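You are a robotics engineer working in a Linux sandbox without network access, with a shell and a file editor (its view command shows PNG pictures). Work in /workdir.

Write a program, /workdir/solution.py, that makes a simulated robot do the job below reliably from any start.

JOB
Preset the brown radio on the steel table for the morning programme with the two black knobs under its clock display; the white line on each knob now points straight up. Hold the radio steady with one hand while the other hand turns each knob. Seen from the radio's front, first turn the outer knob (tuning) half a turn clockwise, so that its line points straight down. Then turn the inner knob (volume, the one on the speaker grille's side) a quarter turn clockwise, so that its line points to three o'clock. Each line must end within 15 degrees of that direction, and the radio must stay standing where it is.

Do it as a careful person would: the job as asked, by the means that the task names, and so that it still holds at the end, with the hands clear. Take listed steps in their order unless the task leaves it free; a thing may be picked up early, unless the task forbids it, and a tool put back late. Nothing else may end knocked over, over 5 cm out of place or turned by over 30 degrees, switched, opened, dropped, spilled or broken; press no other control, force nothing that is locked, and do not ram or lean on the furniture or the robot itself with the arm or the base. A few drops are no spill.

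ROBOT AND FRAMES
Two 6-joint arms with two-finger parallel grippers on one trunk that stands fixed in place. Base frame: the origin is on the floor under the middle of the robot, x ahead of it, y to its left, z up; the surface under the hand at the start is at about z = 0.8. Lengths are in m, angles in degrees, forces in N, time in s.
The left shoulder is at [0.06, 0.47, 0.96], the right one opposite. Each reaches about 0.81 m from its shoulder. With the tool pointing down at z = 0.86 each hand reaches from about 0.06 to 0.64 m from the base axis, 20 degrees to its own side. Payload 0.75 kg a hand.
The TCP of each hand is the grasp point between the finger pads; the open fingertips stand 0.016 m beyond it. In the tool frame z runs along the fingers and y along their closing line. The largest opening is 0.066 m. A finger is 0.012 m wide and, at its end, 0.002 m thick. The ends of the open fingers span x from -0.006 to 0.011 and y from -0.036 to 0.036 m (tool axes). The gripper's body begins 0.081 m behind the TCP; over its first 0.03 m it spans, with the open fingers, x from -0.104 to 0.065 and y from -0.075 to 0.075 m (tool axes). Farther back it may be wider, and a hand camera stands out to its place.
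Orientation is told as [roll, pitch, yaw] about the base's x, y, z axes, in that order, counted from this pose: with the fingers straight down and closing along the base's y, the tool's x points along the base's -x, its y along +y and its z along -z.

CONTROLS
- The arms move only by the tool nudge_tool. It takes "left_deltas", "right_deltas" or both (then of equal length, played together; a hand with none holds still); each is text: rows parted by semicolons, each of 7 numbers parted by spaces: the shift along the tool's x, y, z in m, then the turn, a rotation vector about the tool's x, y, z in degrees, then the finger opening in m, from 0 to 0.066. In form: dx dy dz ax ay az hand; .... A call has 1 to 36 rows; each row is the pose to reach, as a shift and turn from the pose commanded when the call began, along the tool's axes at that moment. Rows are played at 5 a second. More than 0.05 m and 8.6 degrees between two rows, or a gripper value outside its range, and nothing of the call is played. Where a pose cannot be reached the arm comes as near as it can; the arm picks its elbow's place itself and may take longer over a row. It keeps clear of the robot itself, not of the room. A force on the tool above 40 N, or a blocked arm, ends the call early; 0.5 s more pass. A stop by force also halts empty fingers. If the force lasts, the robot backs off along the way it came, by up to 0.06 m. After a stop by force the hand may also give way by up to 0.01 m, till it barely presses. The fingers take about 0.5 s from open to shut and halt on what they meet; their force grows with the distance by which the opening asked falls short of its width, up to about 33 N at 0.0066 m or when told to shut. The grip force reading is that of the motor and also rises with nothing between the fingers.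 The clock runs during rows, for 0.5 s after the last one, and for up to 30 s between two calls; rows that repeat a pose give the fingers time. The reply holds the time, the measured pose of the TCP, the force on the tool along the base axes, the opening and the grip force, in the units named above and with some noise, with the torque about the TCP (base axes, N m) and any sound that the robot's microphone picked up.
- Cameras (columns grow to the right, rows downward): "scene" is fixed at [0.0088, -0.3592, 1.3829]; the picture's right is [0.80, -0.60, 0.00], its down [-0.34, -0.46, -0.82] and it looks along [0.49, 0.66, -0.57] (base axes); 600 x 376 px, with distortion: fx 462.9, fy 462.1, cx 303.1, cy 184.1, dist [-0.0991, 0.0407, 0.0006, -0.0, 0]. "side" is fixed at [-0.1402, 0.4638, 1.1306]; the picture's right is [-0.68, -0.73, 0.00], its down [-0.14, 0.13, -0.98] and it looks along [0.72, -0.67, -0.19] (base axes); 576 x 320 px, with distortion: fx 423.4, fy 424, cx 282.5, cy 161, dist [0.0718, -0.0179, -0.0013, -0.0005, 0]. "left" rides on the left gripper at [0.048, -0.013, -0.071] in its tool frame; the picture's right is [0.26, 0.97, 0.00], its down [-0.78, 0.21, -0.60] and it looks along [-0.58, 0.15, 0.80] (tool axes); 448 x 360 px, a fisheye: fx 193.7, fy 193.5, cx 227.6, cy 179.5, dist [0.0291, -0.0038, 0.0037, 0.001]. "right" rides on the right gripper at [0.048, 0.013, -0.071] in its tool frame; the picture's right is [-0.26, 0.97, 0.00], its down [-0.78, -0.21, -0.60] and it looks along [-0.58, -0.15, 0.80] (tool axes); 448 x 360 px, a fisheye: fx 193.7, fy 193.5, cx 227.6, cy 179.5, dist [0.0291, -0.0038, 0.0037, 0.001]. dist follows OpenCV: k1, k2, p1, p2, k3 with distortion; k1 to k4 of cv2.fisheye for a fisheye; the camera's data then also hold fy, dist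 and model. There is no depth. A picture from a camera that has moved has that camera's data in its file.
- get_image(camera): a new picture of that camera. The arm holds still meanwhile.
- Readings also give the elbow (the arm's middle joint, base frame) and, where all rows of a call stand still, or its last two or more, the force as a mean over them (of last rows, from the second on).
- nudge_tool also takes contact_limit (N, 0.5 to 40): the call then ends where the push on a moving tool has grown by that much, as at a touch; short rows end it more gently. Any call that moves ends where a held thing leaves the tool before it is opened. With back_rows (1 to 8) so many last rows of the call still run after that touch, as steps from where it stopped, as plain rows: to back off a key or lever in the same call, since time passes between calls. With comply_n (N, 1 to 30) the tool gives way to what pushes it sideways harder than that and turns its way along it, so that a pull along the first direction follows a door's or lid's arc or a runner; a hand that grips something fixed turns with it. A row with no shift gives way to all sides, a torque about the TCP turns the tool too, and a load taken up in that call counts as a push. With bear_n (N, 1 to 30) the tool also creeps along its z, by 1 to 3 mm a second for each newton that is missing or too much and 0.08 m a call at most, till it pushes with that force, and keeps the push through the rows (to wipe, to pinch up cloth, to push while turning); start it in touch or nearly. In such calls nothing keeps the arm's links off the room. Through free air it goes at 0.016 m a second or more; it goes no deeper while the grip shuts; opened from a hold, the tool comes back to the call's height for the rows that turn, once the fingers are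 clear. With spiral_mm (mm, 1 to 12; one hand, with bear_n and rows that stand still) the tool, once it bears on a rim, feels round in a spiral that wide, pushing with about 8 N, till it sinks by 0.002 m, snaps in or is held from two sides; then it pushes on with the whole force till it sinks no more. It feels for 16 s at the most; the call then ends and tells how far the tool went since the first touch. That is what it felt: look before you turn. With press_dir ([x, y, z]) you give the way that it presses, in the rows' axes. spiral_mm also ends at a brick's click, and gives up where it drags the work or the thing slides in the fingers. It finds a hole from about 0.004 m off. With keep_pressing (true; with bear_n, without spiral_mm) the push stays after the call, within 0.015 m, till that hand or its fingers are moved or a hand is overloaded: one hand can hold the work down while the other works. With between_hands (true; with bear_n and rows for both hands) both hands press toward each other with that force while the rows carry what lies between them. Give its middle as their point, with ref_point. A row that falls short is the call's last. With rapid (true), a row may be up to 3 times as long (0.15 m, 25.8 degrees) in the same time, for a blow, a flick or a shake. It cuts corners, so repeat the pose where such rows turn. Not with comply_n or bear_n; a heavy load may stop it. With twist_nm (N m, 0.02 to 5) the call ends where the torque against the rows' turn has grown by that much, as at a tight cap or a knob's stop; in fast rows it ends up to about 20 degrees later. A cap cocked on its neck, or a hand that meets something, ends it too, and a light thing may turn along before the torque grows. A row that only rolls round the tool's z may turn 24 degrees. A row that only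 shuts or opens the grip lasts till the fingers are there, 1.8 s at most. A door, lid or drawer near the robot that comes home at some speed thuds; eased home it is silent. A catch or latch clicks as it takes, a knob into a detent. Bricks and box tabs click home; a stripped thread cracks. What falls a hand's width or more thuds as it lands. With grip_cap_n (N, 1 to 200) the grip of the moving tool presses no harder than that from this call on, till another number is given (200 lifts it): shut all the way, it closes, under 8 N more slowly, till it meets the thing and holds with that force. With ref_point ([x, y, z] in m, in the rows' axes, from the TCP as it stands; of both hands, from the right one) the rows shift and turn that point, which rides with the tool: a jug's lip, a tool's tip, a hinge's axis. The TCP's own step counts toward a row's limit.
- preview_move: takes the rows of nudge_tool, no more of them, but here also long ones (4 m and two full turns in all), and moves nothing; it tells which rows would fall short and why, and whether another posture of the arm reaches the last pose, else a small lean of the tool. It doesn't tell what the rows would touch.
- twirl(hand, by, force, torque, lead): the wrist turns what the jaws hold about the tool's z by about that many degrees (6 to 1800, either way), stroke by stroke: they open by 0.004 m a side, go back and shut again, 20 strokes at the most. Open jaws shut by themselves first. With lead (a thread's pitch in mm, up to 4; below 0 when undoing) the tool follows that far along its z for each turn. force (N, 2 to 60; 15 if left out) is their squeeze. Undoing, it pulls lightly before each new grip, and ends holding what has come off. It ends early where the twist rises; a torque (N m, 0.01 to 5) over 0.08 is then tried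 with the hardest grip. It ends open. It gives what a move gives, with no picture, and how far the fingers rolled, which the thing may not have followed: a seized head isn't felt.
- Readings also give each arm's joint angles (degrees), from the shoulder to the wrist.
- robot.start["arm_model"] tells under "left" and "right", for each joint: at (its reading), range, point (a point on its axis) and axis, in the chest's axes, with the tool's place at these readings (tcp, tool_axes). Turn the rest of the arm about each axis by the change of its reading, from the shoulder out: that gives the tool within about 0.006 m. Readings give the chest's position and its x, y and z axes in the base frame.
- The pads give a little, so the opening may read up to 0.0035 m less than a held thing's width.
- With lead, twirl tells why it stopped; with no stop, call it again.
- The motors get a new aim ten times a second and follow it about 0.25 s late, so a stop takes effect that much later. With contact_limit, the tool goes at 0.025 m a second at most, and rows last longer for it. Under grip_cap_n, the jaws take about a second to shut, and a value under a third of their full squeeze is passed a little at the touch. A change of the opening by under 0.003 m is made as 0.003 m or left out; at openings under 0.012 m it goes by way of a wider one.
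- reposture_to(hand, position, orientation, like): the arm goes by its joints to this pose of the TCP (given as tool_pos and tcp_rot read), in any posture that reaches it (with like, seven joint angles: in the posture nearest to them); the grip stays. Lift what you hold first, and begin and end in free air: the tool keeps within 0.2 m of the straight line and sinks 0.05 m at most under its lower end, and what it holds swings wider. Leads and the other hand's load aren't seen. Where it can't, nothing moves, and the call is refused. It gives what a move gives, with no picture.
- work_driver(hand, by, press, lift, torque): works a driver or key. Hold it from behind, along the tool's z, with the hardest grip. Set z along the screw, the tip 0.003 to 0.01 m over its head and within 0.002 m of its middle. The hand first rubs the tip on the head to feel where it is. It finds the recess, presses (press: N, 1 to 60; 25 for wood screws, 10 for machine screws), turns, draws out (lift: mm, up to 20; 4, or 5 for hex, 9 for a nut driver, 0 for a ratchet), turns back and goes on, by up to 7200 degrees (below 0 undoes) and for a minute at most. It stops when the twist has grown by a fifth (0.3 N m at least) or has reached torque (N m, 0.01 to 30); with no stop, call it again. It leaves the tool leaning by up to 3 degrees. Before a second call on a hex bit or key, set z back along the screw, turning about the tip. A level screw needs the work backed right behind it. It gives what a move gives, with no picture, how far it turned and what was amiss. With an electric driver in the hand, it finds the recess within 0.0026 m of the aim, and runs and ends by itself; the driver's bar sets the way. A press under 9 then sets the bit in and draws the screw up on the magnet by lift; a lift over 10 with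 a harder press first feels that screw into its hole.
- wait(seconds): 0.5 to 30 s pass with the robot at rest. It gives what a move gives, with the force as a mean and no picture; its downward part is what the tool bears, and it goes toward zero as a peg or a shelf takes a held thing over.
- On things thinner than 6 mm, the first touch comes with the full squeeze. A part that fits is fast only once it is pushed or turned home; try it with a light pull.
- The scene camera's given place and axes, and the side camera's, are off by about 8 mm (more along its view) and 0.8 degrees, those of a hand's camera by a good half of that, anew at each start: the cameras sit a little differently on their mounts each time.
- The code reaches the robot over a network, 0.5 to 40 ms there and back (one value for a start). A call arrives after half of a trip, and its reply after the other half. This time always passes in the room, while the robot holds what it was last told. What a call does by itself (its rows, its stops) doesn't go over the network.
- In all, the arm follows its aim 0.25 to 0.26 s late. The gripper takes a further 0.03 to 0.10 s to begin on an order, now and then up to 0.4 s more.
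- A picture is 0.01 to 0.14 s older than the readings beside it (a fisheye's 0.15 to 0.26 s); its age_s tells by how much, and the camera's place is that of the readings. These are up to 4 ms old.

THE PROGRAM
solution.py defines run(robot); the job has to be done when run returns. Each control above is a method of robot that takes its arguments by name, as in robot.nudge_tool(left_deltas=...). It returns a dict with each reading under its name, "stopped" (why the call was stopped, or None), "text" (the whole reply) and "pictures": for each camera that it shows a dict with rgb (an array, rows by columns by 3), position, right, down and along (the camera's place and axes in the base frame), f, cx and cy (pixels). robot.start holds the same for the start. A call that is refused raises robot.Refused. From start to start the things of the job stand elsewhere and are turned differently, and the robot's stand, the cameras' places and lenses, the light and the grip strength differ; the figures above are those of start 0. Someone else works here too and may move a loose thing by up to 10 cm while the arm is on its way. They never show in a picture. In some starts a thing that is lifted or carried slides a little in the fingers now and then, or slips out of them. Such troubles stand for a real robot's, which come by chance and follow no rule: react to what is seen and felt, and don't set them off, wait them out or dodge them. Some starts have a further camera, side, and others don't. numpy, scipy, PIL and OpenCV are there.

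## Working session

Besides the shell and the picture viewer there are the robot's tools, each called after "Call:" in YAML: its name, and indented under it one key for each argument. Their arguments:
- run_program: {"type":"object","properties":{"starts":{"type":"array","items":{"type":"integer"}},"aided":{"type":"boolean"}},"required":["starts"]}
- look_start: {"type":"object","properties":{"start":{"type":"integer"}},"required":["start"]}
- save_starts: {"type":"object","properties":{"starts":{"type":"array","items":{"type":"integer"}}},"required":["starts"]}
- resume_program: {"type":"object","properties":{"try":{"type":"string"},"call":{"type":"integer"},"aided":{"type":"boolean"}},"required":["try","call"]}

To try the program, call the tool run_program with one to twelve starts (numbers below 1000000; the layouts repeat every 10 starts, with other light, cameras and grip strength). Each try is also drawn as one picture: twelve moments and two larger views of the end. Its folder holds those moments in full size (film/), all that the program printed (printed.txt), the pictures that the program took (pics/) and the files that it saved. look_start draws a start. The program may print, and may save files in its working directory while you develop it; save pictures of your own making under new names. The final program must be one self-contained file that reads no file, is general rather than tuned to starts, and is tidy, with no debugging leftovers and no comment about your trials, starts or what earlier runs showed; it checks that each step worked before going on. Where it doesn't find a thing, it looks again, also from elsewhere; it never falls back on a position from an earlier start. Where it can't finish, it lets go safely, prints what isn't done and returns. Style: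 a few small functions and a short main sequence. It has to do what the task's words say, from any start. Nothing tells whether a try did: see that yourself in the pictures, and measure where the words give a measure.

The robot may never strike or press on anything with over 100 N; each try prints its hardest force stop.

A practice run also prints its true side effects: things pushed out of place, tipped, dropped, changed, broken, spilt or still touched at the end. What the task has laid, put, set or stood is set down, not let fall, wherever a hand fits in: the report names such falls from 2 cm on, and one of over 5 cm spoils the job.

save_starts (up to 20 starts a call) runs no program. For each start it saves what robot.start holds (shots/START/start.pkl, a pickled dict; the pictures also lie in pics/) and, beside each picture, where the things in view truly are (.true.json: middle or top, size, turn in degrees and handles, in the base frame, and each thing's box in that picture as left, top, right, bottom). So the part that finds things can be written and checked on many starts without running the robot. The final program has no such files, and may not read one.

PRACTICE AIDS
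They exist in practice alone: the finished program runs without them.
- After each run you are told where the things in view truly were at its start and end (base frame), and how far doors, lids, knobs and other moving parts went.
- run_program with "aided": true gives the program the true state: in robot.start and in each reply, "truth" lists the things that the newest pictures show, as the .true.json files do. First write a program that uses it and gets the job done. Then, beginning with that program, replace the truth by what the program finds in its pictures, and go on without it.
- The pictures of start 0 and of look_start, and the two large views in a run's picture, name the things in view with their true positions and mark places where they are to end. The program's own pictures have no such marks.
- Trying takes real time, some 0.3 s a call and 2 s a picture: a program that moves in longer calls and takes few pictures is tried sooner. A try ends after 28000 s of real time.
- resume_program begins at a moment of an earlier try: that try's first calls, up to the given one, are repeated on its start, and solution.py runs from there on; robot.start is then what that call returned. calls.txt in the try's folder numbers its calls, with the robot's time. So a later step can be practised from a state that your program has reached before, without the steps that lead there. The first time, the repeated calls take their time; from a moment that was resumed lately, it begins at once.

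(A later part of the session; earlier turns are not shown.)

View /workdir/runs/013_start2044/film.png

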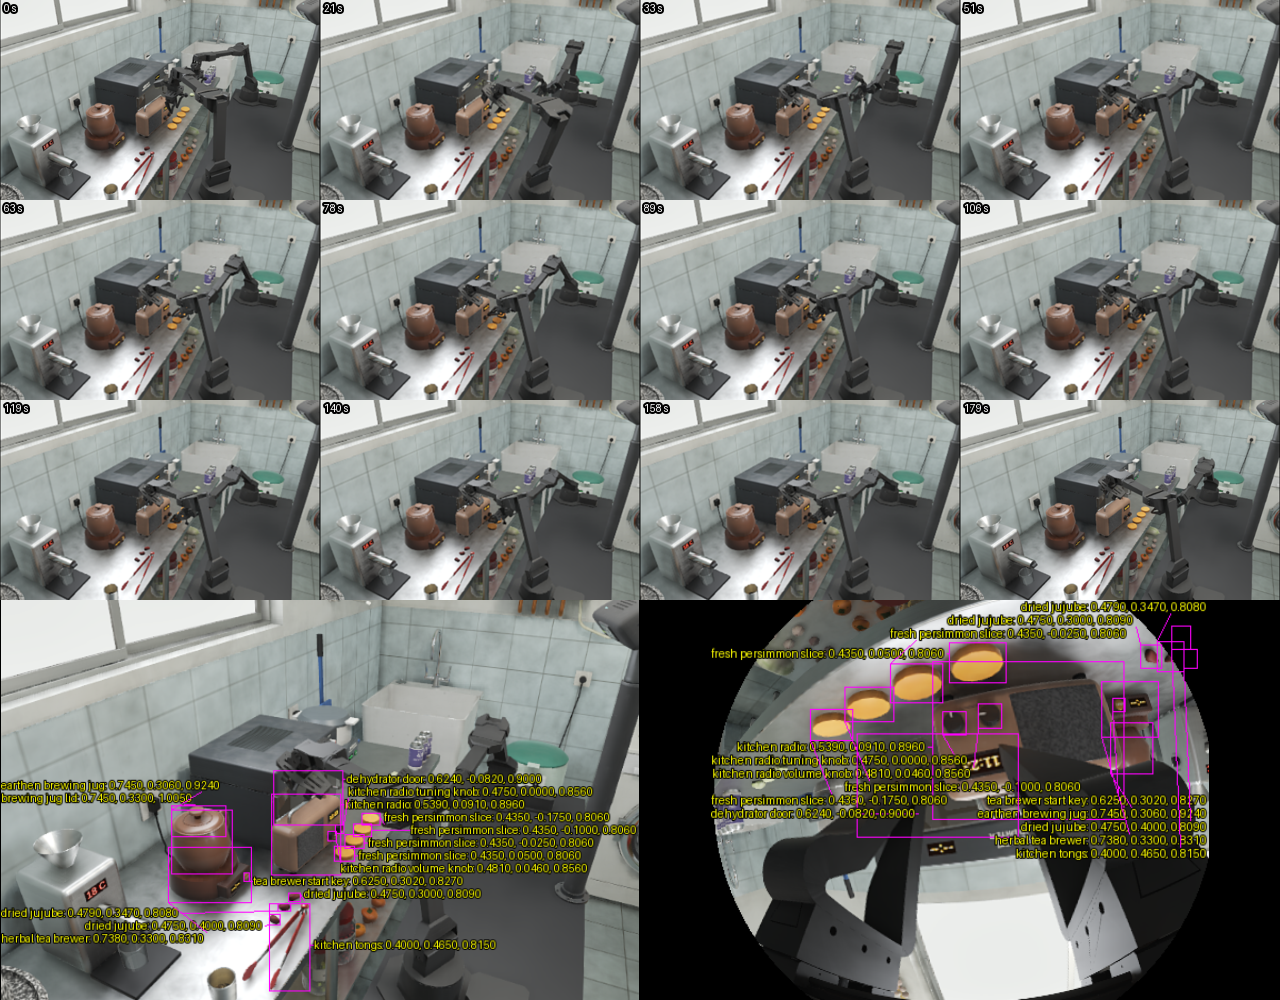

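```bash
cd /workdir; ls runs/013_start2044 runs/013_start2044/film; ls runs/013_start2044/pics | tail -5; for d in runs/013_*; do echo $d $(cat $d/printed.txt); done
```

```text
runs/013_start2044:
calls.txt
film
film.png
pics
printed.txt
solution.py

runs/013_start2044/film:
00_0s.png
01_21s.png
02_33s.png
03_51s.png
04_63s.png
05_78s.png
06_89s.png
07_106s.png
08_119s.png
09_140s.png
10_158s.png
11_179s.png
181_right.png
187_right.json
187_right.png
189_right.json
189_right.png
runs/013_start2000 Both knobs are set.
runs/013_start2011 Both knobs are set.
runs/013_start2022 Both knobs are set.
runs/013_start2033 Both knobs are set.
runs/013_start2044 Both knobs are set.
runs/013_start2055 Both knobs are set.
runs/013_start2066 Both knobs are set.
runs/013_start2077 Both knobs are set.
runs/013_start2088 Both knobs are set.
runs/013_start2099 Both knobs are set.
```

```bash
cd /workdir && mkdir -p v && python - <<'EOF'
import glob, cv2, numpy as np
tiles=[]
for d in sorted(glob.glob('runs/013_*')):
    f=sorted(glob.glob(d+'/pics/*_right.png'))[-1]
    im=cv2.imread(f)[::-1,::-1]
    t=cv2.resize(im[150:330,110:330],None,fx=1.5,fy=1.5,interpolation=cv2.INTER_CUBIC).copy()
    cv2.putText(t,d[-4:],(4,16),0,0.55,(0,255,255),2)
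    tiles.append(t)
while len(tiles)%4: tiles.append(tiles[0]*0)
cv2.imwrite('v/final.png',np.vstack([np.hstack(tiles[i:i+4]) for i in range(0,len(tiles),4)]))
EOF
```

```text
(no output)
```

View /workdir/v/final.png

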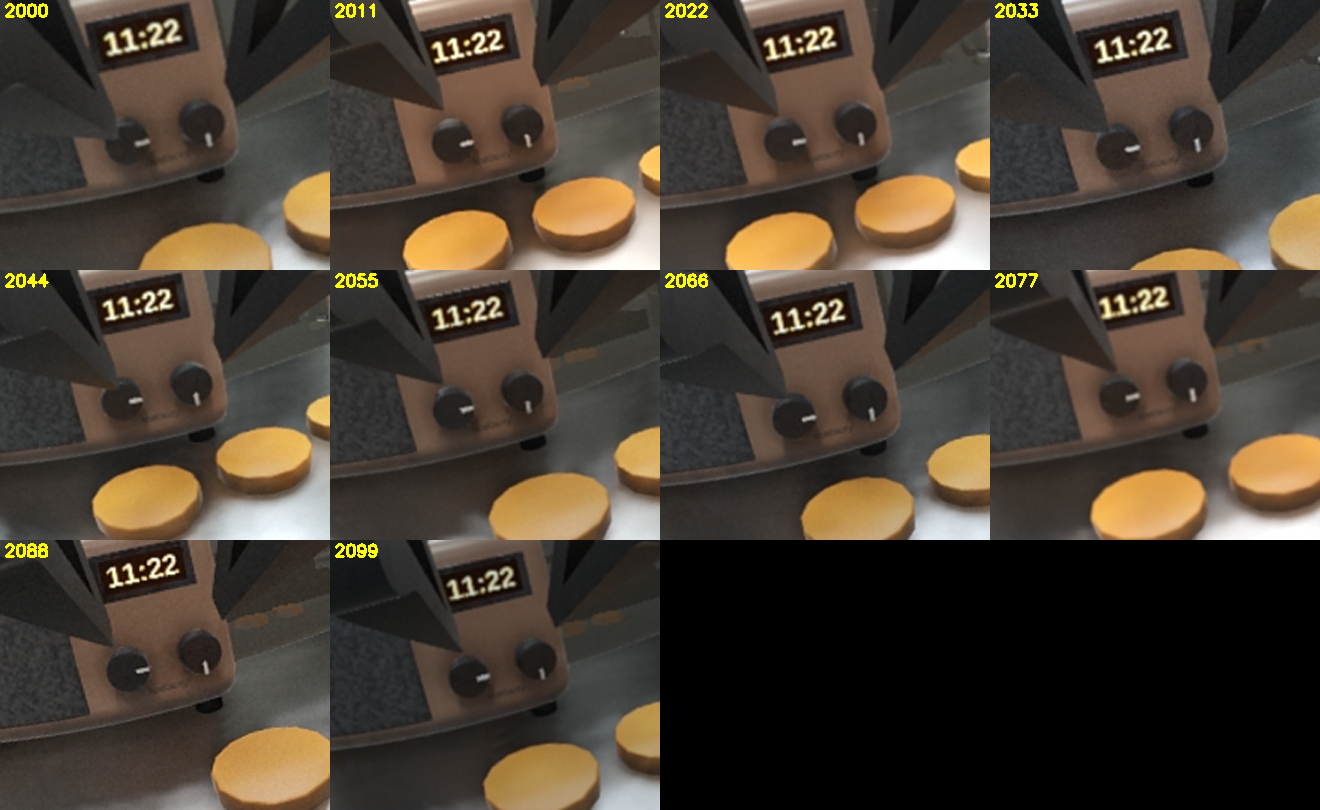

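Call:
run_program:
  starts: [31410,52761,77342,104523,238914,390875,415926,535897,693238,846269,920484,971693]
  aided: false

```text
start 31410: the program ran to its end; ended at 146 s after 125 calls; force stops 0; side effects: none; picture: runs/014_start31410/film.png
truly, at the start (base frame, m): kitchen radio middle [0.455, 0.066, 0.896], turned -92.0 degrees; kitchen radio tuning knob middle [0.4, -0.032, 0.856], turned to 0.0 degrees (shut 0.0, open 270.0); kitchen radio volume knob middle [0.402, 0.015, 0.856], turned to 0.0 degrees (shut 0.0, open 270.0); fresh persimmon slice middle [0.335, -0.075, 0.806], turned 90.0 degrees; fresh persimmon slice middle [0.335, -0.15, 0.806], turned 90.0 degrees; fresh persimmon slice middle [0.335, 0.0, 0.806], turned 90.0 degrees; dehydrator door middle [0.524, -0.132, 0.9], turned to 0.0 degrees (shut 0.0, open 100.0); fresh persimmon slice middle [0.335, -0.225, 0.806], turned 90.0 degrees; dehydrator dial middle [0.505, -0.27, 1.038], turned to -0.0 degrees (shut 0.0, open 100.0); dried jujube middle [0.375, 0.25, 0.809], turned -140.0 degrees; dried jujube middle [0.379, 0.297, 0.808], turned -155.0 degrees; tea brewer start key middle [0.525, 0.252, 0.827], slid to -0.0 (shut 0.0, open 0.003); dried jujube middle [0.375, 0.35, 0.809], turned 180.0 degrees; kitchen tongs middle [0.3, 0.415, 0.815], turned 94.0 degrees; brewing jug lid middle [0.645, 0.28, 1.005], turned 90.0 degrees; earthen brewing jug middle [0.645, 0.256, 0.924], turned -90.0 degrees
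truly, at the end (base frame, m): kitchen radio middle [0.459, 0.064, 0.896], turned -94.0 degrees; kitchen radio tuning knob middle [0.401, -0.031, 0.856], turned to 180.0 degrees (shut 0.0, open 270.0); kitchen radio volume knob middle [0.404, 0.016, 0.856], turned to 90.3 degrees (shut 0.0, open 270.0); fresh persimmon slice middle [0.335, 0.0, 0.806], turned 90.0 degrees; fresh persimmon slice middle [0.335, -0.075, 0.806], turned 90.0 degrees; fresh persimmon slice middle [0.335, -0.15, 0.806], turned 90.0 degrees; brewing jug lid middle [0.645, 0.28, 1.005], turned 90.0 degrees; tea brewer start key middle [0.525, 0.252, 0.827], slid to -0.0 (shut 0.0, open 0.003); dried jujube middle [0.375, 0.25, 0.809], turned -140.0 degrees; fresh persimmon slice middle [0.335, -0.225, 0.806], turned 90.0 degrees; earthen brewing jug middle [0.645, 0.256, 0.924], turned -90.0 degrees; dried jujube middle [0.379, 0.297, 0.808], turned -155.0 degrees; dehydrator door middle [0.524, -0.132, 0.9], turned to 0.0 degrees (shut 0.0, open 100.0); dried jujube middle [0.375, 0.35, 0.809], turned 180.0 degrees; herbal tea brewer middle [0.639, 0.28, 0.831], turned -90.0 degrees; kitchen tongs middle [0.3, 0.415, 0.815], turned 94.0 degrees
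truly, parts that move: kitchen radio tuning knob turns from 0 (shut) to 270 (open) degrees: 0 at the start, 0 to 180 on the way, 180 at the end; kitchen radio volume knob turns from 0 (shut) to 270 (open) degrees: 0 at the start, 0 to 90.9 on the way, 90.3 at the end; dehydrator door turns from 0 (shut) to 100 (open) degrees: 0 at the start, 0 to 0 on the way, 0 at the end; dehydrator dial turns from 0 (shut) to 100 (open) degrees: -0 at the start, -0 to -0 on the way, -0 at the end; tea brewer start key slides from 0 (shut) to 3 (open) mm: -0 at the start, -0 to -0 on the way, -0 at the end
Both knobs are set.

start 52761: the program ran to its end; ended at 142 s after 119 calls; force stops 0; side effects: none; picture: runs/014_start52761/film.png
truly, at the start (base frame, m): kitchen radio middle [0.477, 0.042, 0.896], turned -89.0 degrees; kitchen radio tuning knob middle [0.428, -0.058, 0.856], turned to 0.0 degrees (shut 0.0, open 270.0); kitchen radio volume knob middle [0.427, -0.011, 0.856], turned to 0.0 degrees (shut 0.0, open 270.0); dried jujube middle [0.425, 0.25, 0.809], turned -140.0 degrees; dried jujube middle [0.429, 0.297, 0.808], turned -155.0 degrees; fresh persimmon slice middle [0.385, 0.0, 0.806], turned 90.0 degrees; dried jujube middle [0.425, 0.35, 0.809], turned 180.0 degrees; dehydrator dial middle [0.555, -0.27, 1.038], turned to -0.0 degrees (shut 0.0, open 100.0); fresh persimmon slice middle [0.385, -0.15, 0.806], turned 90.0 degrees; tea brewer start key middle [0.575, 0.252, 0.827], slid to -0.0 (shut 0.0, open 0.003); fresh persimmon slice middle [0.385, -0.075, 0.806], turned 90.0 degrees; fresh persimmon slice middle [0.385, -0.225, 0.806], turned 90.0 degrees; dehydrator door middle [0.574, -0.132, 0.9], turned to 0.0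 degrees (shut 0.0, open 100.0); kitchen tongs middle [0.35, 0.415, 0.815], turned 94.0 degrees; brewing jug lid middle [0.695, 0.28, 1.005], turned 90.0 degrees; earthen brewing jug middle [0.695, 0.256, 0.924], turned -90.0 degrees
truly, at the end (base frame, m): kitchen radio middle [0.479, 0.042, 0.896], turned -89.0 degrees; kitchen radio tuning knob middle [0.429, -0.057, 0.856], turned to 180.0 degrees (shut 0.0, open 270.0); kitchen radio volume knob middle [0.428, -0.01, 0.856], turned to 90.4 degrees (shut 0.0, open 270.0); fresh persimmon slice middle [0.385, 0.0, 0.806], turned 90.0 degrees; fresh persimmon slice middle [0.385, -0.075, 0.806], turned 90.0 degrees; fresh persimmon slice middle [0.385, -0.15, 0.806], turned 90.0 degrees; fresh persimmon slice middle [0.385, -0.225, 0.806], turned 90.0 degrees; dried jujube middle [0.425, 0.25, 0.809], turned -140.0 degrees; brewing jug lid middle [0.695, 0.28, 1.005], turned 90.0 degrees; dried jujube middle [0.429, 0.297, 0.808], turned -155.0 degrees; dehydrator door middle [0.574, -0.132, 0.9], turned to 0.0 degrees (shut 0.0, open 100.0); earthen brewing jug middle [0.695, 0.256, 0.924], turned -90.0 degrees; dried jujube middle [0.425, 0.35, 0.809], turned 180.0 degrees; herbal tea brewer middle [0.689, 0.28, 0.831], turned -90.0 degrees; dehydrator dial middle [0.555, -0.27, 1.038], turned to -0.0 degrees (shut 0.0, open 100.0); kitchen tongs middle [0.35, 0.415, 0.815], turned 94.0 degrees
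truly, parts that move: kitchen radio tuning knob turns from 0 (shut) to 270 (open) degrees: 0 at the start, 0 to 181.9 on the way, 180 at the end; kitchen radio volume knob turns from 0 (shut) to 270 (open) degrees: 0 at the start, 0 to 90.7 on the way, 90.4 at the end; dehydrator dial turns from 0 (shut) to 100 (open) degrees: -0 at the start, -0 to -0 on the way, -0 at the end; tea brewer start key slides from 0 (shut) to 3 (open) mm: -0 at the start, -0 to -0 on the way, -0 at the end; dehydrator door turns from 0 (shut) to 100 (open) degrees: 0 at the start, 0 to 0 on the way, 0 at the end
Both knobs are set.

start 77342: the program ran to its end; ended at 151 s after 129 calls; force stops 0; side effects: none; picture: runs/014_start77342/film.png
truly, at the start (base frame, m): kitchen radio middle [0.532, -0.023, 0.896], turned -94.0 degrees; kitchen radio tuning knob middle [0.473, -0.118, 0.856], turned to 0.0 degrees (shut 0.0, open 270.0); kitchen radio volume knob middle [0.477, -0.071, 0.856], turned to 0.0 degrees (shut 0.0, open 270.0); fresh persimmon slice middle [0.435, -0.2, 0.806], turned 90.0 degrees; fresh persimmon slice middle [0.435, -0.275, 0.806], turned 90.0 degrees; fresh persimmon slice middle [0.435, -0.125, 0.806], turned 90.0 degrees; soaked soybean cup middle [0.435, 0.76, 0.833], turned 90.0 degrees; dehydrator dial middle [0.605, -0.32, 1.038], turned to -0.0 degrees (shut 0.0, open 100.0); roasted sesame cup middle [0.455, 0.55, 0.83], turned 90.0 degrees; fresh persimmon slice middle [0.435, -0.05, 0.806], turned 90.0 degrees; dehydrator door middle [0.624, -0.182, 0.9], turned to 0.0 degrees (shut 0.0, open 100.0); oil press screw middle [0.617, 0.57, 0.94], turned to -0.0 degrees (shut 0.0, open 360.0); soy milk bowl middle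 [0.515, 0.93, 0.828], turned 90.0 degrees; radish end middle [0.465, -0.5, 0.81], turned 90.0 degrees; kitchen tongs middle [0.4, 0.365, 0.815], turned 94.0 degrees; oil glass middle [0.685, 0.57, 0.842], turned 90.0 degrees
truly, at the end (base frame, m): kitchen radio middle [0.533, -0.024, 0.896], turned -95.0 degrees; kitchen radio tuning knob middle [0.473, -0.118, 0.856], turned to 180.0 degrees (shut 0.0, open 270.0); kitchen radio volume knob middle [0.477, -0.071, 0.856], turned to 89.9 degrees (shut 0.0, open 270.0); fresh persimmon slice middle [0.435, -0.05, 0.806], turned 90.0 degrees; fresh persimmon slice middle [0.435, -0.125, 0.806], turned 90.0 degrees; fresh persimmon slice middle [0.435, -0.2, 0.806], turned 90.0 degrees; fresh persimmon slice middle [0.435, -0.275, 0.806], turned 90.0 degrees; dried jujube middle [0.475, 0.2, 0.809], turned -140.0 degrees; tea brewer start key middle [0.625, 0.202, 0.827], slid to -0.0 (shut 0.0, open 0.003); brewing jug lid middle [0.745, 0.23, 1.005], turned 90.0 degrees; dehydrator door middle [0.624, -0.182, 0.9], turned to 0.0 degrees (shut 0.0, open 100.0); dried jujube middle [0.479, 0.247, 0.808], turned -155.0 degrees; earthen brewing jug middle [0.745, 0.206, 0.924], turned -90.0 degrees; dried jujube middle [0.475, 0.3, 0.809], turned 180.0 degrees; herbal tea brewer middle [0.739, 0.23, 0.831], turned -90.0 degrees; dehydrator dial middle [0.605, -0.32, 1.038], turned to -0.0 degrees (shut 0.0, open 100.0)
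truly, parts that move: kitchen radio tuning knob turns from 0 (shut) to 270 (open) degrees: 0 at the start, 0 to 180.2 on the way, 180 at the end; kitchen radio volume knob turns from 0 (shut) to 270 (open) degrees: 0 at the start, 0 to 91.5 on the way, 89.9 at the end; dehydrator dial turns from 0 (shut) to 100 (open) degrees: -0 at the start, -0 to -0 on the way, -0 at the end; dehydrator door turns from 0 (shut) to 100 (open) degrees: 0 at the start, 0 to 0 on the way, 0 at the end; oil press screw turns from 0 (shut) to 360 (open) degrees: -0 at the start, -0 to -0 on the way, -0 at the end; tea brewer start key slides from 0 (shut) to 3 (open) mm: -0 at the start, -0 to -0 on the way, -0 at the end
Both knobs are set.

start 104523: the program ran to its end; ended at 145 s after 114 calls; force stops 0; side effects: none; picture: runs/014_start104523/film.png
truly, at the start (base frame, m): kitchen radio middle [0.569, 0.035, 0.896], turned -91.0 degrees; kitchen radio tuning knob middle [0.515, -0.063, 0.856], turned to 0.0 degrees (shut 0.0, open 270.0); kitchen radio volume knob middle [0.516, -0.016, 0.856], turned to 0.0 degrees (shut 0.0, open 270.0); roasted sesame cup middle [0.455, 0.65, 0.83], turned 90.0 degrees; soaked soybean cup middle [0.435, 0.86, 0.833], turned 90.0 degrees; oil press screw middle [0.617, 0.67, 0.94], turned to -0.0 degrees (shut 0.0, open 360.0); fresh persimmon slice middle [0.435, -0.1, 0.806], turned 90.0 degrees; fresh persimmon slice middle [0.435, -0.175, 0.806], turned 90.0 degrees; kitchen tongs middle [0.4, 0.465, 0.815], turned 94.0 degrees; fresh persimmon slice middle [0.435, -0.025, 0.806], turned 90.0 degrees; dehydrator dial middle [0.605, -0.22, 1.038], turned to -0.0 degrees (shut 0.0, open 100.0); fresh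 persimmon slice middle [0.435, 0.05, 0.806], turned 90.0 degrees; oil glass middle [0.685, 0.67, 0.842], turned 90.0 degrees; dehydrator door middle [0.624, -0.082, 0.9], turned to 0.0 degrees (shut 0.0, open 100.0); dried jujube middle [0.475, 0.4, 0.809], turned 180.0 degrees; soy milk bowl middle [0.515, 1.03, 0.828], turned 90.0 degrees
truly, at the end (base frame, m): kitchen radio middle [0.57, 0.035, 0.896], turned -91.0 degrees; kitchen radio tuning knob middle [0.516, -0.063, 0.856], turned to 180.0 degrees (shut 0.0, open 270.0); kitchen radio volume knob middle [0.517, -0.016, 0.856], turned to 89.9 degrees (shut 0.0, open 270.0); fresh persimmon slice middle [0.435, -0.025, 0.806], turned 90.0 degrees; fresh persimmon slice middle [0.435, -0.1, 0.806], turned 90.0 degrees; fresh persimmon slice middle [0.435, 0.05, 0.806], turned 90.0 degrees; fresh persimmon slice middle [0.435, -0.175, 0.806], turned 90.0 degrees; dehydrator door middle [0.624, -0.082, 0.9], turned to 0.0 degrees (shut 0.0, open 100.0); brewing jug lid middle [0.745, 0.33, 1.005], turned 90.0 degrees; tea brewer start key middle [0.625, 0.302, 0.827], slid to -0.0 (shut 0.0, open 0.003); dehydrator dial middle [0.605, -0.22, 1.038], turned to -0.0 degrees (shut 0.0, open 100.0); dried jujube middle [0.475, 0.3, 0.809], turned -140.0 degrees; earthen brewing jug middle [0.745, 0.306, 0.924], turned -90.0 degrees; dried jujube middle [0.479, 0.347, 0.808], turned -155.0 degrees; herbal tea brewer middle [0.739, 0.33, 0.831], turned -90.0 degrees; dried jujube middle [0.475, 0.4, 0.809], turned 180.0 degrees
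truly, parts that move: kitchen radio tuning knob turns from 0 (shut) to 270 (open) degrees: 0 at the start, 0 to 180.3 on the way, 180 at the end; kitchen radio volume knob turns from 0 (shut) to 270 (open) degrees: 0 at the start, 0 to 91.4 on the way, 89.9 at the end; oil press screw turns from 0 (shut) to 360 (open) degrees: -0 at the start, -0 to -0 on the way, -0 at the end; dehydrator dial turns from 0 (shut) to 100 (open) degrees: -0 at the start, -0 to -0 on the way, -0 at the end; dehydrator door turns from 0 (shut) to 100 (open) degrees: 0 at the start, 0 to 0 on the way, 0 at the end; tea brewer start key slides from 0 (shut) to 3 (open) mm: -0 at the start, -0 to -0 on the way, -0 at the end
Both knobs are set.

start 238914: the program ran to its end; ended at 178 s after 156 calls; force stops 0; side effects: none; picture: runs/014_start238914/film.png
truly, at the start (base frame, m): kitchen radio middle [0.539, 0.094, 0.896], turned -97.0 degrees; kitchen radio tuning knob middle [0.476, 0.002, 0.856], turned to 0.0 degrees (shut 0.0, open 270.0); kitchen radio volume knob middle [0.482, 0.048, 0.856], turned to 0.0 degrees (shut 0.0, open 270.0); fresh persimmon slice middle [0.435, 0.05, 0.806], turned 90.0 degrees; dried jujube middle [0.475, 0.3, 0.809], turned -140.0 degrees; fresh persimmon slice middle [0.435, -0.1, 0.806], turned 90.0 degrees; fresh persimmon slice middle [0.435, -0.025, 0.806], turned 90.0 degrees; fresh persimmon slice middle [0.435, -0.175, 0.806], turned 90.0 degrees; dried jujube middle [0.479, 0.347, 0.808], turned -155.0 degrees; dehydrator dial middle [0.605, -0.22, 1.038], turned to -0.0 degrees (shut 0.0, open 100.0); dried jujube middle [0.475, 0.4, 0.809], turned 180.0 degrees; dehydrator door middle [0.624, -0.082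, 0.9], turned to 0.0 degrees (shut 0.0, open 100.0); tea brewer start key middle [0.625, 0.302, 0.827], slid to -0.0 (shut 0.0, open 0.003); kitchen tongs middle [0.4, 0.465, 0.815], turned 94.0 degrees; brewing jug lid middle [0.745, 0.33, 1.005], turned 90.0 degrees; earthen brewing jug middle [0.745, 0.306, 0.924], turned -90.0 degrees
truly, at the end (base frame, m): kitchen radio middle [0.534, 0.094, 0.896], turned -95.0 degrees; kitchen radio tuning knob middle [0.473, 0.001, 0.856], turned to 180.0 degrees (shut 0.0, open 270.0); kitchen radio volume knob middle [0.478, 0.047, 0.856], turned to 89.8 degrees (shut 0.0, open 270.0); fresh persimmon slice middle [0.435, 0.05, 0.806], turned 90.0 degrees; fresh persimmon slice middle [0.435, -0.025, 0.806], turned 90.0 degrees; fresh persimmon slice middle [0.435, -0.1, 0.806], turned 90.0 degrees; dried jujube middle [0.475, 0.3, 0.809], turned -140.0 degrees; brewing jug lid middle [0.745, 0.33, 1.005], turned 90.0 degrees; fresh persimmon slice middle [0.435, -0.175, 0.806], turned 90.0 degrees; tea brewer start key middle [0.625, 0.302, 0.827], slid to -0.0 (shut 0.0, open 0.003); dried jujube middle [0.479, 0.347, 0.808], turned -155.0 degrees; earthen brewing jug middle [0.745, 0.306, 0.924], turned -90.0 degrees; dehydrator door middle [0.624, -0.082, 0.9], turned to 0.0 degrees (shut 0.0, open 100.0); dried jujube middle [0.475, 0.4, 0.809], turned 180.0 degrees; herbal tea brewer middle [0.739, 0.33, 0.831], turned -90.0 degrees; kitchen tongs middle [0.4, 0.465, 0.815], turned 94.0 degrees
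truly, parts that move: kitchen radio tuning knob turns from 0 (shut) to 270 (open) degrees: 0 at the start, 0 to 180.4 on the way, 180 at the end; kitchen radio volume knob turns from 0 (shut) to 270 (open) degrees: 0 at the start, 0 to 89.8 on the way, 89.8 at the end; dehydrator dial turns from 0 (shut) to 100 (open) degrees: -0 at the start, -0 to -0 on the way, -0 at the end; dehydrator door turns from 0 (shut) to 100 (open) degrees: 0 at the start, 0 to 0 on the way, 0 at the end; tea brewer start key slides from 0 (shut) to 3 (open) mm: -0 at the start, -0 to -0 on the way, -0 at the end
Both knobs are set.

start 390875: the program ran to its end; ended at 154 s after 131 calls; force stops 0; side effects: none; picture: runs/014_start390875/film.png
truly, at the start (base frame, m): kitchen radio middle [0.505, 0.076, 0.896], turned -93.0 degrees; kitchen radio tuning knob middle [0.449, -0.02, 0.856], turned to 0.0 degrees (shut 0.0, open 270.0); kitchen radio volume knob middle [0.451, 0.027, 0.856], turned to 0.0 degrees (shut 0.0, open 270.0); fresh persimmon slice middle [0.385, -0.075, 0.806], turned 90.0 degrees; fresh persimmon slice middle [0.385, -0.15, 0.806], turned 90.0 degrees; fresh persimmon slice middle [0.385, 0.0, 0.806], turned 90.0 degrees; fresh persimmon slice middle [0.385, -0.225, 0.806], turned 90.0 degrees; dehydrator door middle [0.574, -0.132, 0.9], turned to 0.0 degrees (shut 0.0, open 100.0); dehydrator dial middle [0.555, -0.27, 1.038], turned to -0.0 degrees (shut 0.0, open 100.0); dried jujube middle [0.425, 0.25, 0.809], turned -140.0 degrees; dried jujube middle [0.429, 0.297, 0.808], turned -155.0 degrees; dried jujube middle [0.425, 0.35, 0.809], turned 180.0 degrees; kitchen tongs middle [0.35, 0.415, 0.815], turned 94.0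 degrees; tea brewer start key middle [0.575, 0.252, 0.827], slid to -0.0 (shut 0.0, open 0.003); radish end middle [0.415, -0.45, 0.81], turned 90.0 degrees; brewing jug lid middle [0.695, 0.28, 1.005], turned 90.0 degrees
truly, at the end (base frame, m): kitchen radio middle [0.51, 0.078, 0.896], turned -95.0 degrees; kitchen radio tuning knob middle [0.451, -0.016, 0.856], turned to 180.0 degrees (shut 0.0, open 270.0); kitchen radio volume knob middle [0.455, 0.03, 0.856], turned to 90.1 degrees (shut 0.0, open 270.0); fresh persimmon slice middle [0.385, 0.0, 0.806], turned 90.0 degrees; fresh persimmon slice middle [0.385, -0.075, 0.806], turned 90.0 degrees; fresh persimmon slice middle [0.385, -0.15, 0.806], turned 90.0 degrees; brewing jug lid middle [0.695, 0.28, 1.005], turned 90.0 degrees; dried jujube middle [0.425, 0.25, 0.809], turned -140.0 degrees; earthen brewing jug middle [0.695, 0.256, 0.924], turned -90.0 degrees; dried jujube middle [0.429, 0.297, 0.808], turned -155.0 degrees; fresh persimmon slice middle [0.385, -0.225, 0.806], turned 90.0 degrees; dried jujube middle [0.425, 0.35, 0.809], turned 180.0 degrees; dehydrator door middle [0.574, -0.132, 0.9], turned to 0.0 degrees (shut 0.0, open 100.0); herbal tea brewer middle [0.689, 0.28, 0.831], turned -90.0 degrees; kitchen tongs middle [0.35, 0.415, 0.815], turned 94.0 degrees; dehydrator dial middle [0.555, -0.27, 1.038], turned to -0.0 degrees (shut 0.0, open 100.0)
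truly, parts that move: kitchen radio tuning knob turns from 0 (shut) to 270 (open) degrees: 0 at the start, 0 to 181.1 on the way, 180 at the end; kitchen radio volume knob turns from 0 (shut) to 270 (open) degrees: 0 at the start, 0 to 91.2 on the way, 90.1 at the end; dehydrator door turns from 0 (shut) to 100 (open) degrees: 0 at the start, 0 to 0 on the way, 0 at the end; dehydrator dial turns from 0 (shut) to 100 (open) degrees: -0 at the start, -0 to -0 on the way, -0 at the end; tea brewer start key slides from 0 (shut) to 3 (open) mm: -0 at the start, -0 to -0 on the way, -0 at the end
Both knobs are set.

start 415926: the program ran to its end; ended at 143 s after 113 calls; force stops 0; side effects: none; picture: runs/014_start415926/film.png
truly, at the start (base frame, m): kitchen radio middle [0.486, 0.019, 0.896], turned -91.0 degrees; kitchen radio tuning knob middle [0.432, -0.079, 0.856], turned to 0.0 degrees (shut 0.0, open 270.0); kitchen radio volume knob middle [0.433, -0.032, 0.856], turned to 0.0 degrees (shut 0.0, open 270.0); dried jujube middle [0.425, 0.2, 0.809], turned -140.0 degrees; fresh persimmon slice middle [0.385, -0.05, 0.806], turned 90.0 degrees; fresh persimmon slice middle [0.385, -0.125, 0.806], turned 90.0 degrees; dried jujube middle [0.429, 0.247, 0.808], turned -155.0 degrees; fresh persimmon slice middle [0.385, -0.2, 0.806], turned 90.0 degrees; fresh persimmon slice middle [0.385, -0.275, 0.806], turned 90.0 degrees; dried jujube middle [0.425, 0.3, 0.809], turned 180.0 degrees; dehydrator dial middle [0.555, -0.32, 1.038], turned to -0.0 degrees (shut 0.0, open 100.0); dehydrator door middle [0.574, -0.182, 0.9], turned to 0.0 degrees (shut 0.0, open 100.0); tea brewer start key middle [0.575, 0.202, 0.827],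 slid to -0.0 (shut 0.0, open 0.003); kitchen tongs middle [0.35, 0.365, 0.815], turned 94.0 degrees; brewing jug lid middle [0.695, 0.23, 1.005], turned 90.0 degrees; earthen brewing jug middle [0.695, 0.206, 0.924], turned -90.0 degrees
truly, at the end (base frame, m): kitchen radio middle [0.488, 0.018, 0.896], turned -93.0 degrees; kitchen radio tuning knob middle [0.432, -0.078, 0.856], turned to 180.0 degrees (shut 0.0, open 270.0); kitchen radio volume knob middle [0.434, -0.031, 0.856], turned to 90.2 degrees (shut 0.0, open 270.0); fresh persimmon slice middle [0.385, -0.05, 0.806], turned 90.0 degrees; fresh persimmon slice middle [0.385, -0.125, 0.806], turned 90.0 degrees; fresh persimmon slice middle [0.385, -0.2, 0.806], turned 90.0 degrees; dried jujube middle [0.425, 0.2, 0.809], turned -140.0 degrees; brewing jug lid middle [0.695, 0.23, 1.005], turned 90.0 degrees; tea brewer start key middle [0.575, 0.202, 0.827], slid to -0.0 (shut 0.0, open 0.003); dried jujube middle [0.429, 0.247, 0.808], turned -155.0 degrees; earthen brewing jug middle [0.695, 0.206, 0.924], turned -90.0 degrees; fresh persimmon slice middle [0.385, -0.275, 0.806], turned 90.0 degrees; dried jujube middle [0.425, 0.3, 0.809], turned 180.0 degrees; dehydrator door middle [0.574, -0.182, 0.9], turned to 0.0 degrees (shut 0.0, open 100.0); herbal tea brewer middle [0.689, 0.23, 0.831], turned -90.0 degrees; kitchen tongs middle [0.35, 0.365, 0.815], turned 94.0 degrees
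truly, parts that move: kitchen radio tuning knob turns from 0 (shut) to 270 (open) degrees: 0 at the start, 0 to 180 on the way, 180 at the end; kitchen radio volume knob turns from 0 (shut) to 270 (open) degrees: 0 at the start, 0 to 90.5 on the way, 90.2 at the end; dehydrator dial turns from 0 (shut) to 100 (open) degrees: -0 at the start, -0 to -0 on the way, -0 at the end; dehydrator door turns from 0 (shut) to 100 (open) degrees: 0 at the start, 0 to 0 on the way, 0 at the end; tea brewer start key slides from 0 (shut) to 3 (open) mm: -0 at the start, -0 to -0 on the way, -0 at the end
Both knobs are set.

start 535897: the program ran to its end; ended at 146 s after 118 calls; force stops 0; side effects: none; picture: runs/014_start535897/film.png
truly, at the start (base frame, m): kitchen radio middle [0.54, 0.11, 0.896], turned -86.0 degrees; kitchen radio tuning knob middle [0.496, 0.008, 0.856], turned to 0.0 degrees (shut 0.0, open 270.0); kitchen radio volume knob middle [0.492, 0.054, 0.856], turned to 0.0 degrees (shut 0.0, open 270.0); fresh persimmon slice middle [0.435, -0.1, 0.806], turned 90.0 degrees; fresh persimmon slice middle [0.435, -0.025, 0.806], turned 90.0 degrees; fresh persimmon slice middle [0.435, -0.175, 0.806], turned 90.0 degrees; fresh persimmon slice middle [0.435, 0.05, 0.806], turned 90.0 degrees; dehydrator door middle [0.624, -0.082, 0.9], turned to 0.0 degrees (shut 0.0, open 100.0); dehydrator dial middle [0.605, -0.22, 1.038], turned to -0.0 degrees (shut 0.0, open 100.0); dried jujube middle [0.475, 0.3, 0.809], turned -140.0 degrees; dried jujube middle [0.479, 0.347, 0.808], turned -155.0 degrees; dried jujube middle [0.475, 0.4, 0.809], turned 180.0 degrees; radish end middle [0.465, -0.4, 0.81], turned 90.0 degrees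; kitchen tongs middle [0.4, 0.465, 0.815], turned 94.0 degrees; tea brewer start key middle [0.625, 0.302, 0.827], slid to -0.0 (shut 0.0, open 0.003)
truly, at the end (base frame, m): kitchen radio middle [0.541, 0.11, 0.896], turned -87.0 degrees; kitchen radio tuning knob middle [0.496, 0.009, 0.856], turned to 180.0 degrees (shut 0.0, open 270.0); kitchen radio volume knob middle [0.493, 0.055, 0.856], turned to 90.1 degrees (shut 0.0, open 270.0); fresh persimmon slice middle [0.435, 0.05, 0.806], turned 90.0 degrees; fresh persimmon slice middle [0.435, -0.025, 0.806], turned 90.0 degrees; fresh persimmon slice middle [0.435, -0.1, 0.806], turned 90.0 degrees; fresh persimmon slice middle [0.435, -0.175, 0.806], turned 90.0 degrees; dried jujube middle [0.475, 0.3, 0.809], turned -140.0 degrees; tea brewer start key middle [0.625, 0.302, 0.827], slid to -0.0 (shut 0.0, open 0.003); brewing jug lid middle [0.745, 0.33, 1.005], turned 90.0 degrees; dried jujube middle [0.479, 0.347, 0.808], turned -155.0 degrees; earthen brewing jug middle [0.745, 0.306, 0.924], turned -90.0 degrees; dehydrator door middle [0.624, -0.082, 0.9], turned to 0.0 degrees (shut 0.0, open 100.0); dried jujube middle [0.475, 0.4, 0.809], turned 180.0 degrees; herbal tea brewer middle [0.739, 0.33, 0.831], turned -90.0 degrees; dehydrator dial middle [0.605, -0.22, 1.038], turned to -0.0 degrees (shut 0.0, open 100.0)
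truly, parts that move: kitchen radio tuning knob turns from 0 (shut) to 270 (open) degrees: 0 at the start, 0 to 180 on the way, 180 at the end; kitchen radio volume knob turns from 0 (shut) to 270 (open) degrees: 0 at the start, 0 to 91.6 on the way, 90.1 at the end; dehydrator door turns from 0 (shut) to 100 (open) degrees: 0 at the start, 0 to 0 on the way, 0 at the end; dehydrator dial turns from 0 (shut) to 100 (open) degrees: -0 at the start, -0 to -0 on the way, -0 at the end; tea brewer start key slides from 0 (shut) to 3 (open) mm: -0 at the start, -0 to -0 on the way, -0 at the end
Both knobs are set.

start 693238: the program ran to its end; ended at 145 s after 116 calls; force stops 0; side effects: none; picture: runs/014_start693238/film.png
truly, at the start (base frame, m): kitchen radio middle [0.506, 0.111, 0.896], turned -89.0 degrees; kitchen radio tuning knob middle [0.457, 0.012, 0.856], turned to 0.0 degrees (shut 0.0, open 270.0); kitchen radio volume knob middle [0.456, 0.058, 0.856], turned to 0.0 degrees (shut 0.0, open 270.0); fresh persimmon slice middle [0.385, -0.15, 0.806], turned 90.0 degrees; fresh persimmon slice middle [0.385, -0.075, 0.806], turned 90.0 degrees; fresh persimmon slice middle [0.385, -0.225, 0.806], turned 90.0 degrees; fresh persimmon slice middle [0.385, 0.0, 0.806], turned 90.0 degrees; dehydrator dial middle [0.555, -0.27, 1.038], turned to -0.0 degrees (shut 0.0, open 100.0); dehydrator door middle [0.574, -0.132, 0.9], turned to 0.0 degrees (shut 0.0, open 100.0); dried jujube middle [0.425, 0.25, 0.809], turned -140.0 degrees; dried jujube middle [0.429, 0.297, 0.808], turned -155.0 degrees; dried jujube middle [0.425, 0.35, 0.809], turned -180.0 degrees; kitchen tongs middle [0.35, 0.415, 0.815], turned 94.0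 degrees; tea brewer start key middle [0.575, 0.252, 0.827], slid to -0.0 (shut 0.0, open 0.003); brewing jug lid middle [0.695, 0.28, 1.005], turned 90.0 degrees; radish end middle [0.415, -0.45, 0.81], turned 90.0 degrees
truly, at the end (base frame, m): kitchen radio middle [0.503, 0.112, 0.896], turned -89.0 degrees; kitchen radio tuning knob middle [0.453, 0.013, 0.856], turned to 180.0 degrees (shut 0.0, open 270.0); kitchen radio volume knob middle [0.452, 0.059, 0.856], turned to 89.6 degrees (shut 0.0, open 270.0); fresh persimmon slice middle [0.385, 0.0, 0.806], turned 90.0 degrees; fresh persimmon slice middle [0.385, -0.075, 0.806], turned 90.0 degrees; brewing jug lid middle [0.695, 0.28, 1.005], turned 90.0 degrees; fresh persimmon slice middle [0.385, -0.15, 0.806], turned 90.0 degrees; dried jujube middle [0.425, 0.25, 0.809], turned -140.0 degrees; tea brewer start key middle [0.575, 0.252, 0.827], slid to -0.0 (shut 0.0, open 0.003); earthen brewing jug middle [0.695, 0.256, 0.924], turned -90.0 degrees; dried jujube middle [0.429, 0.297, 0.808], turned -155.0 degrees; dried jujube middle [0.425, 0.35, 0.809], turned -180.0 degrees; fresh persimmon slice middle [0.385, -0.225, 0.806], turned 90.0 degrees; herbal tea brewer middle [0.688, 0.28, 0.831], turned -90.0 degrees; dehydrator door middle [0.574, -0.132, 0.9], turned to 0.0 degrees (shut 0.0, open 100.0); kitchen tongs middle [0.35, 0.415, 0.815], turned 94.0 degrees
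truly, parts that move: kitchen radio tuning knob turns from 0 (shut) to 270 (open) degrees: 0 at the start, 0 to 180 on the way, 180 at the end; kitchen radio volume knob turns from 0 (shut) to 270 (open) degrees: 0 at the start, 0 to 89.6 on the way, 89.6 at the end; dehydrator dial turns from 0 (shut) to 100 (open) degrees: -0 at the start, -0 to -0 on the way, -0 at the end; dehydrator door turns from 0 (shut) to 100 (open) degrees: 0 at the start, 0 to 0 on the way, 0 at the end; tea brewer start key slides from 0 (shut) to 3 (open) mm: -0 at the start, -0 to -0 on the way, -0 at the end
Both knobs are set.

start 846269: the program ran to its end; ended at 155 s after 131 calls; force stops 0; side effects: none; picture: runs/014_start846269/film.png
truly, at the start (base frame, m): kitchen radio middle [0.494, 0.13, 0.896], turned -85.0 degrees; kitchen radio tuning knob middle [0.451, 0.028, 0.856], turned to 0.0 degrees (shut 0.0, open 270.0); kitchen radio volume knob middle [0.447, 0.074, 0.856], turned to 0.0 degrees (shut 0.0, open 270.0); fresh persimmon slice middle [0.385, -0.025, 0.806], turned 90.0 degrees; fresh persimmon slice middle [0.385, -0.1, 0.806], turned 90.0 degrees; fresh persimmon slice middle [0.385, 0.05, 0.806], turned 90.0 degrees; dried jujube middle [0.425, 0.3, 0.809], turned -140.0 degrees; fresh persimmon slice middle [0.385, -0.175, 0.806], turned 90.0 degrees; dried jujube middle [0.429, 0.347, 0.808], turned -155.0 degrees; dehydrator dial middle [0.555, -0.22, 1.038], turned to -0.0 degrees (shut 0.0, open 100.0); dried jujube middle [0.425, 0.4, 0.809], turned -180.0 degrees; dehydrator door middle [0.574, -0.082, 0.9], turned to 0.0 degrees (shut 0.0, open 100.0); kitchen tongs middle [0.35, 0.465, 0.815], turned 94.0 degrees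; tea brewer start key middle [0.575, 0.302, 0.827], slid to -0.0 (shut 0.0, open 0.003); brewing jug lid middle [0.695, 0.33, 1.005], turned 90.0 degrees; earthen brewing jug middle [0.695, 0.306, 0.924], turned -90.0 degrees
truly, at the end (base frame, m): kitchen radio middle [0.494, 0.128, 0.896], turned -86.0 degrees; kitchen radio tuning knob middle [0.449, 0.026, 0.856], turned to 180.0 degrees (shut 0.0, open 270.0); kitchen radio volume knob middle [0.446, 0.072, 0.856], turned to 90.1 degrees (shut 0.0, open 270.0); fresh persimmon slice middle [0.385, 0.05, 0.806], turned 90.0 degrees; fresh persimmon slice middle [0.385, -0.025, 0.806], turned 90.0 degrees; fresh persimmon slice middle [0.385, -0.1, 0.806], turned 90.0 degrees; dried jujube middle [0.425, 0.3, 0.809], turned -140.0 degrees; fresh persimmon slice middle [0.385, -0.175, 0.806], turned 90.0 degrees; brewing jug lid middle [0.695, 0.33, 1.005], turned 90.0 degrees; tea brewer start key middle [0.575, 0.302, 0.827], slid to -0.0 (shut 0.0, open 0.003); dried jujube middle [0.429, 0.347, 0.808], turned -155.0 degrees; earthen brewing jug middle [0.695, 0.306, 0.924], turned -90.0 degrees; dehydrator door middle [0.574, -0.082, 0.9], turned to 0.0 degrees (shut 0.0, open 100.0); dried jujube middle [0.425, 0.4, 0.809], turned -180.0 degrees; herbal tea brewer middle [0.688, 0.33, 0.831], turned -90.0 degrees; kitchen tongs middle [0.35, 0.465, 0.815], turned 94.0 degrees
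truly, parts that move: kitchen radio tuning knob turns from 0 (shut) to 270 (open) degrees: 0 at the start, 0 to 180.7 on the way, 180 at the end; kitchen radio volume knob turns from 0 (shut) to 270 (open) degrees: 0 at the start, 0 to 91.3 on the way, 90.1 at the end; dehydrator dial turns from 0 (shut) to 100 (open) degrees: -0 at the start, -0 to -0 on the way, -0 at the end; dehydrator door turns from 0 (shut) to 100 (open) degrees: 0 at the start, 0 to 0 on the way, 0 at the end; tea brewer start key slides from 0 (shut) to 3 (open) mm: -0 at the start, -0 to -0 on the way, -0 at the end
Both knobs are set.

start 920484: the program ran to its end; ended at 179 s after 168 calls; force stops 0; side effects: none; picture: runs/014_start920484/film.png
truly, at the start (base frame, m): kitchen radio middle [0.539, 0.094, 0.896], turned -97.0 degrees; kitchen radio tuning knob middle [0.476, 0.002, 0.856], turned to 0.0 degrees (shut 0.0, open 270.0); kitchen radio volume knob middle [0.482, 0.048, 0.856], turned to 0.0 degrees (shut 0.0, open 270.0); fresh persimmon slice middle [0.435, -0.1, 0.806], turned 90.0 degrees; fresh persimmon slice middle [0.435, -0.175, 0.806], turned 90.0 degrees; fresh persimmon slice middle [0.435, -0.025, 0.806], turned 90.0 degrees; dehydrator dial middle [0.605, -0.22, 1.038], turned to -0.0 degrees (shut 0.0, open 100.0); fresh persimmon slice middle [0.435, 0.05, 0.806], turned 90.0 degrees; dehydrator door middle [0.624, -0.082, 0.9], turned to 0.0 degrees (shut 0.0, open 100.0); dried jujube middle [0.475, 0.3, 0.809], turned -140.0 degrees; dried jujube middle [0.479, 0.347, 0.808], turned -155.0 degrees; radish end middle [0.465, -0.4, 0.81], turned 90.0 degrees; dried jujube middle [0.475, 0.4, 0.809], turned 180.0 degrees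; kitchen tongs middle [0.4, 0.465, 0.815], turned 94.0 degrees; tea brewer start key middle [0.625, 0.302, 0.827], slid to -0.0 (shut 0.0, open 0.003); radish end middle [0.465, -0.47, 0.81], turned 130.0 degrees
truly, at the end (base frame, m): kitchen radio middle [0.538, 0.091, 0.896], turned -97.0 degrees; kitchen radio tuning knob middle [0.475, -0.001, 0.856], turned to 180.0 degrees (shut 0.0, open 270.0); kitchen radio volume knob middle [0.481, 0.046, 0.856], turned to 90.2 degrees (shut 0.0, open 270.0); fresh persimmon slice middle [0.435, 0.05, 0.806], turned 90.0 degrees; fresh persimmon slice middle [0.435, -0.025, 0.806], turned 90.0 degrees; fresh persimmon slice middle [0.435, -0.1, 0.806], turned 90.0 degrees; dried jujube middle [0.475, 0.3, 0.809], turned -140.0 degrees; brewing jug lid middle [0.745, 0.33, 1.005], turned 90.0 degrees; tea brewer start key middle [0.625, 0.302, 0.827], slid to -0.0 (shut 0.0, open 0.003); fresh persimmon slice middle [0.435, -0.175, 0.806], turned 90.0 degrees; earthen brewing jug middle [0.745, 0.306, 0.924], turned -90.0 degrees; dried jujube middle [0.479, 0.347, 0.808], turned -155.0 degrees; dehydrator door middle [0.624, -0.082, 0.9], turned to 0.0 degrees (shut 0.0, open 100.0); dried jujube middle [0.475, 0.4, 0.809], turned 180.0 degrees; herbal tea brewer middle [0.739, 0.33, 0.831], turned -90.0 degrees; kitchen tongs middle [0.4, 0.465, 0.815], turned 94.0 degrees
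truly, parts that move: kitchen radio tuning knob turns from 0 (shut) to 270 (open) degrees: 0 at the start, 0 to 180.1 on the way, 180 at the end; kitchen radio volume knob turns from 0 (shut) to 270 (open) degrees: 0 at the start, 0 to 90.5 on the way, 90.2 at the end; dehydrator dial turns from 0 (shut) to 100 (open) degrees: -0 at the start, -0 to -0 on the way, -0 at the end; dehydrator door turns from 0 (shut) to 100 (open) degrees: 0 at the start, 0 to 0 on the way, 0 at the end; tea brewer start key slides from 0 (shut) to 3 (open) mm: -0 at the start, -0 to -0 on the way, -0 at the end
Both knobs are set.

start 971693: the program ran to its end; ended at 148 s after 124 calls; force stops 0; side effects: none; picture: runs/014_start971693/film.png
truly, at the start (base frame, m): kitchen radio middle [0.569, 0.035, 0.896], turned -91.0 degrees; kitchen radio tuning knob middle [0.515, -0.063, 0.856], turned to 0.0 degrees (shut 0.0, open 270.0); kitchen radio volume knob middle [0.516, -0.016, 0.856], turned to 0.0 degrees (shut 0.0, open 270.0); dehydrator dial middle [0.605, -0.22, 1.038], turned to -0.0 degrees (shut 0.0, open 100.0); fresh persimmon slice middle [0.435, 0.05, 0.806], turned 90.0 degrees; fresh persimmon slice middle [0.435, -0.175, 0.806], turned 90.0 degrees; fresh persimmon slice middle [0.435, -0.1, 0.806], turned 90.0 degrees; fresh persimmon slice middle [0.435, -0.025, 0.806], turned 90.0 degrees; dried jujube middle [0.475, 0.3, 0.809], turned -140.0 degrees; dehydrator door middle [0.624, -0.082, 0.9], turned to 0.0 degrees (shut 0.0, open 100.0); radish end middle [0.465, -0.4, 0.81], turned 90.0 degrees; dried jujube middle [0.479, 0.347, 0.808], turned -155.0 degrees; dried jujube middle [0.475, 0.4, 0.809], turned -180.0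 degrees; radish end middle [0.465, -0.47, 0.81], turned 130.0 degrees; kitchen tongs middle [0.4, 0.465, 0.815], turned 94.0 degrees; tea brewer start key middle [0.625, 0.302, 0.827], slid to -0.0 (shut 0.0, open 0.003)
truly, at the end (base frame, m): kitchen radio middle [0.569, 0.033, 0.896], turned -92.0 degrees; kitchen radio tuning knob middle [0.514, -0.064, 0.856], turned to 180.0 degrees (shut 0.0, open 270.0); kitchen radio volume knob middle [0.516, -0.017, 0.856], turned to 90.2 degrees (shut 0.0, open 270.0); fresh persimmon slice middle [0.435, -0.025, 0.806], turned 90.0 degrees; fresh persimmon slice middle [0.435, -0.1, 0.806], turned 90.0 degrees; fresh persimmon slice middle [0.435, 0.05, 0.806], turned 90.0 degrees; fresh persimmon slice middle [0.435, -0.175, 0.806], turned 90.0 degrees; dehydrator door middle [0.624, -0.082, 0.9], turned to 0.0 degrees (shut 0.0, open 100.0); brewing jug lid middle [0.745, 0.33, 1.005], turned 90.0 degrees; tea brewer start key middle [0.625, 0.302, 0.827], slid to -0.0 (shut 0.0, open 0.003); dried jujube middle [0.475, 0.3, 0.809], turned -140.0 degrees; dehydrator dial middle [0.605, -0.22, 1.038], turned to -0.0 degrees (shut 0.0, open 100.0); earthen brewing jug middle [0.745, 0.306, 0.924], turned -90.0 degrees; dried jujube middle [0.479, 0.347, 0.808], turned -155.0 degrees; herbal tea brewer middle [0.738, 0.33, 0.831], turned -90.0 degrees; dried jujube middle [0.475, 0.4, 0.809], turned -180.0 degrees
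truly, parts that move: kitchen radio tuning knob turns from 0 (shut) to 270 (open) degrees: 0 at the start, 0 to 180 on the way, 180 at the end; kitchen radio volume knob turns from 0 (shut) to 270 (open) degrees: 0 at the start, 0 to 90.4 on the way, 90.2 at the end; dehydrator dial turns from 0 (shut) to 100 (open) degrees: -0 at the start, -0 to -0 on the way, -0 at the end; dehydrator door turns from 0 (shut) to 100 (open) degrees: 0 at the start, 0 to 0 on the way, 0 at the end; tea brewer start key slides from 0 (shut) to 3 (open) mm: -0 at the start, -0 to -0 on the way, -0 at the end
Both knobs are set.
```

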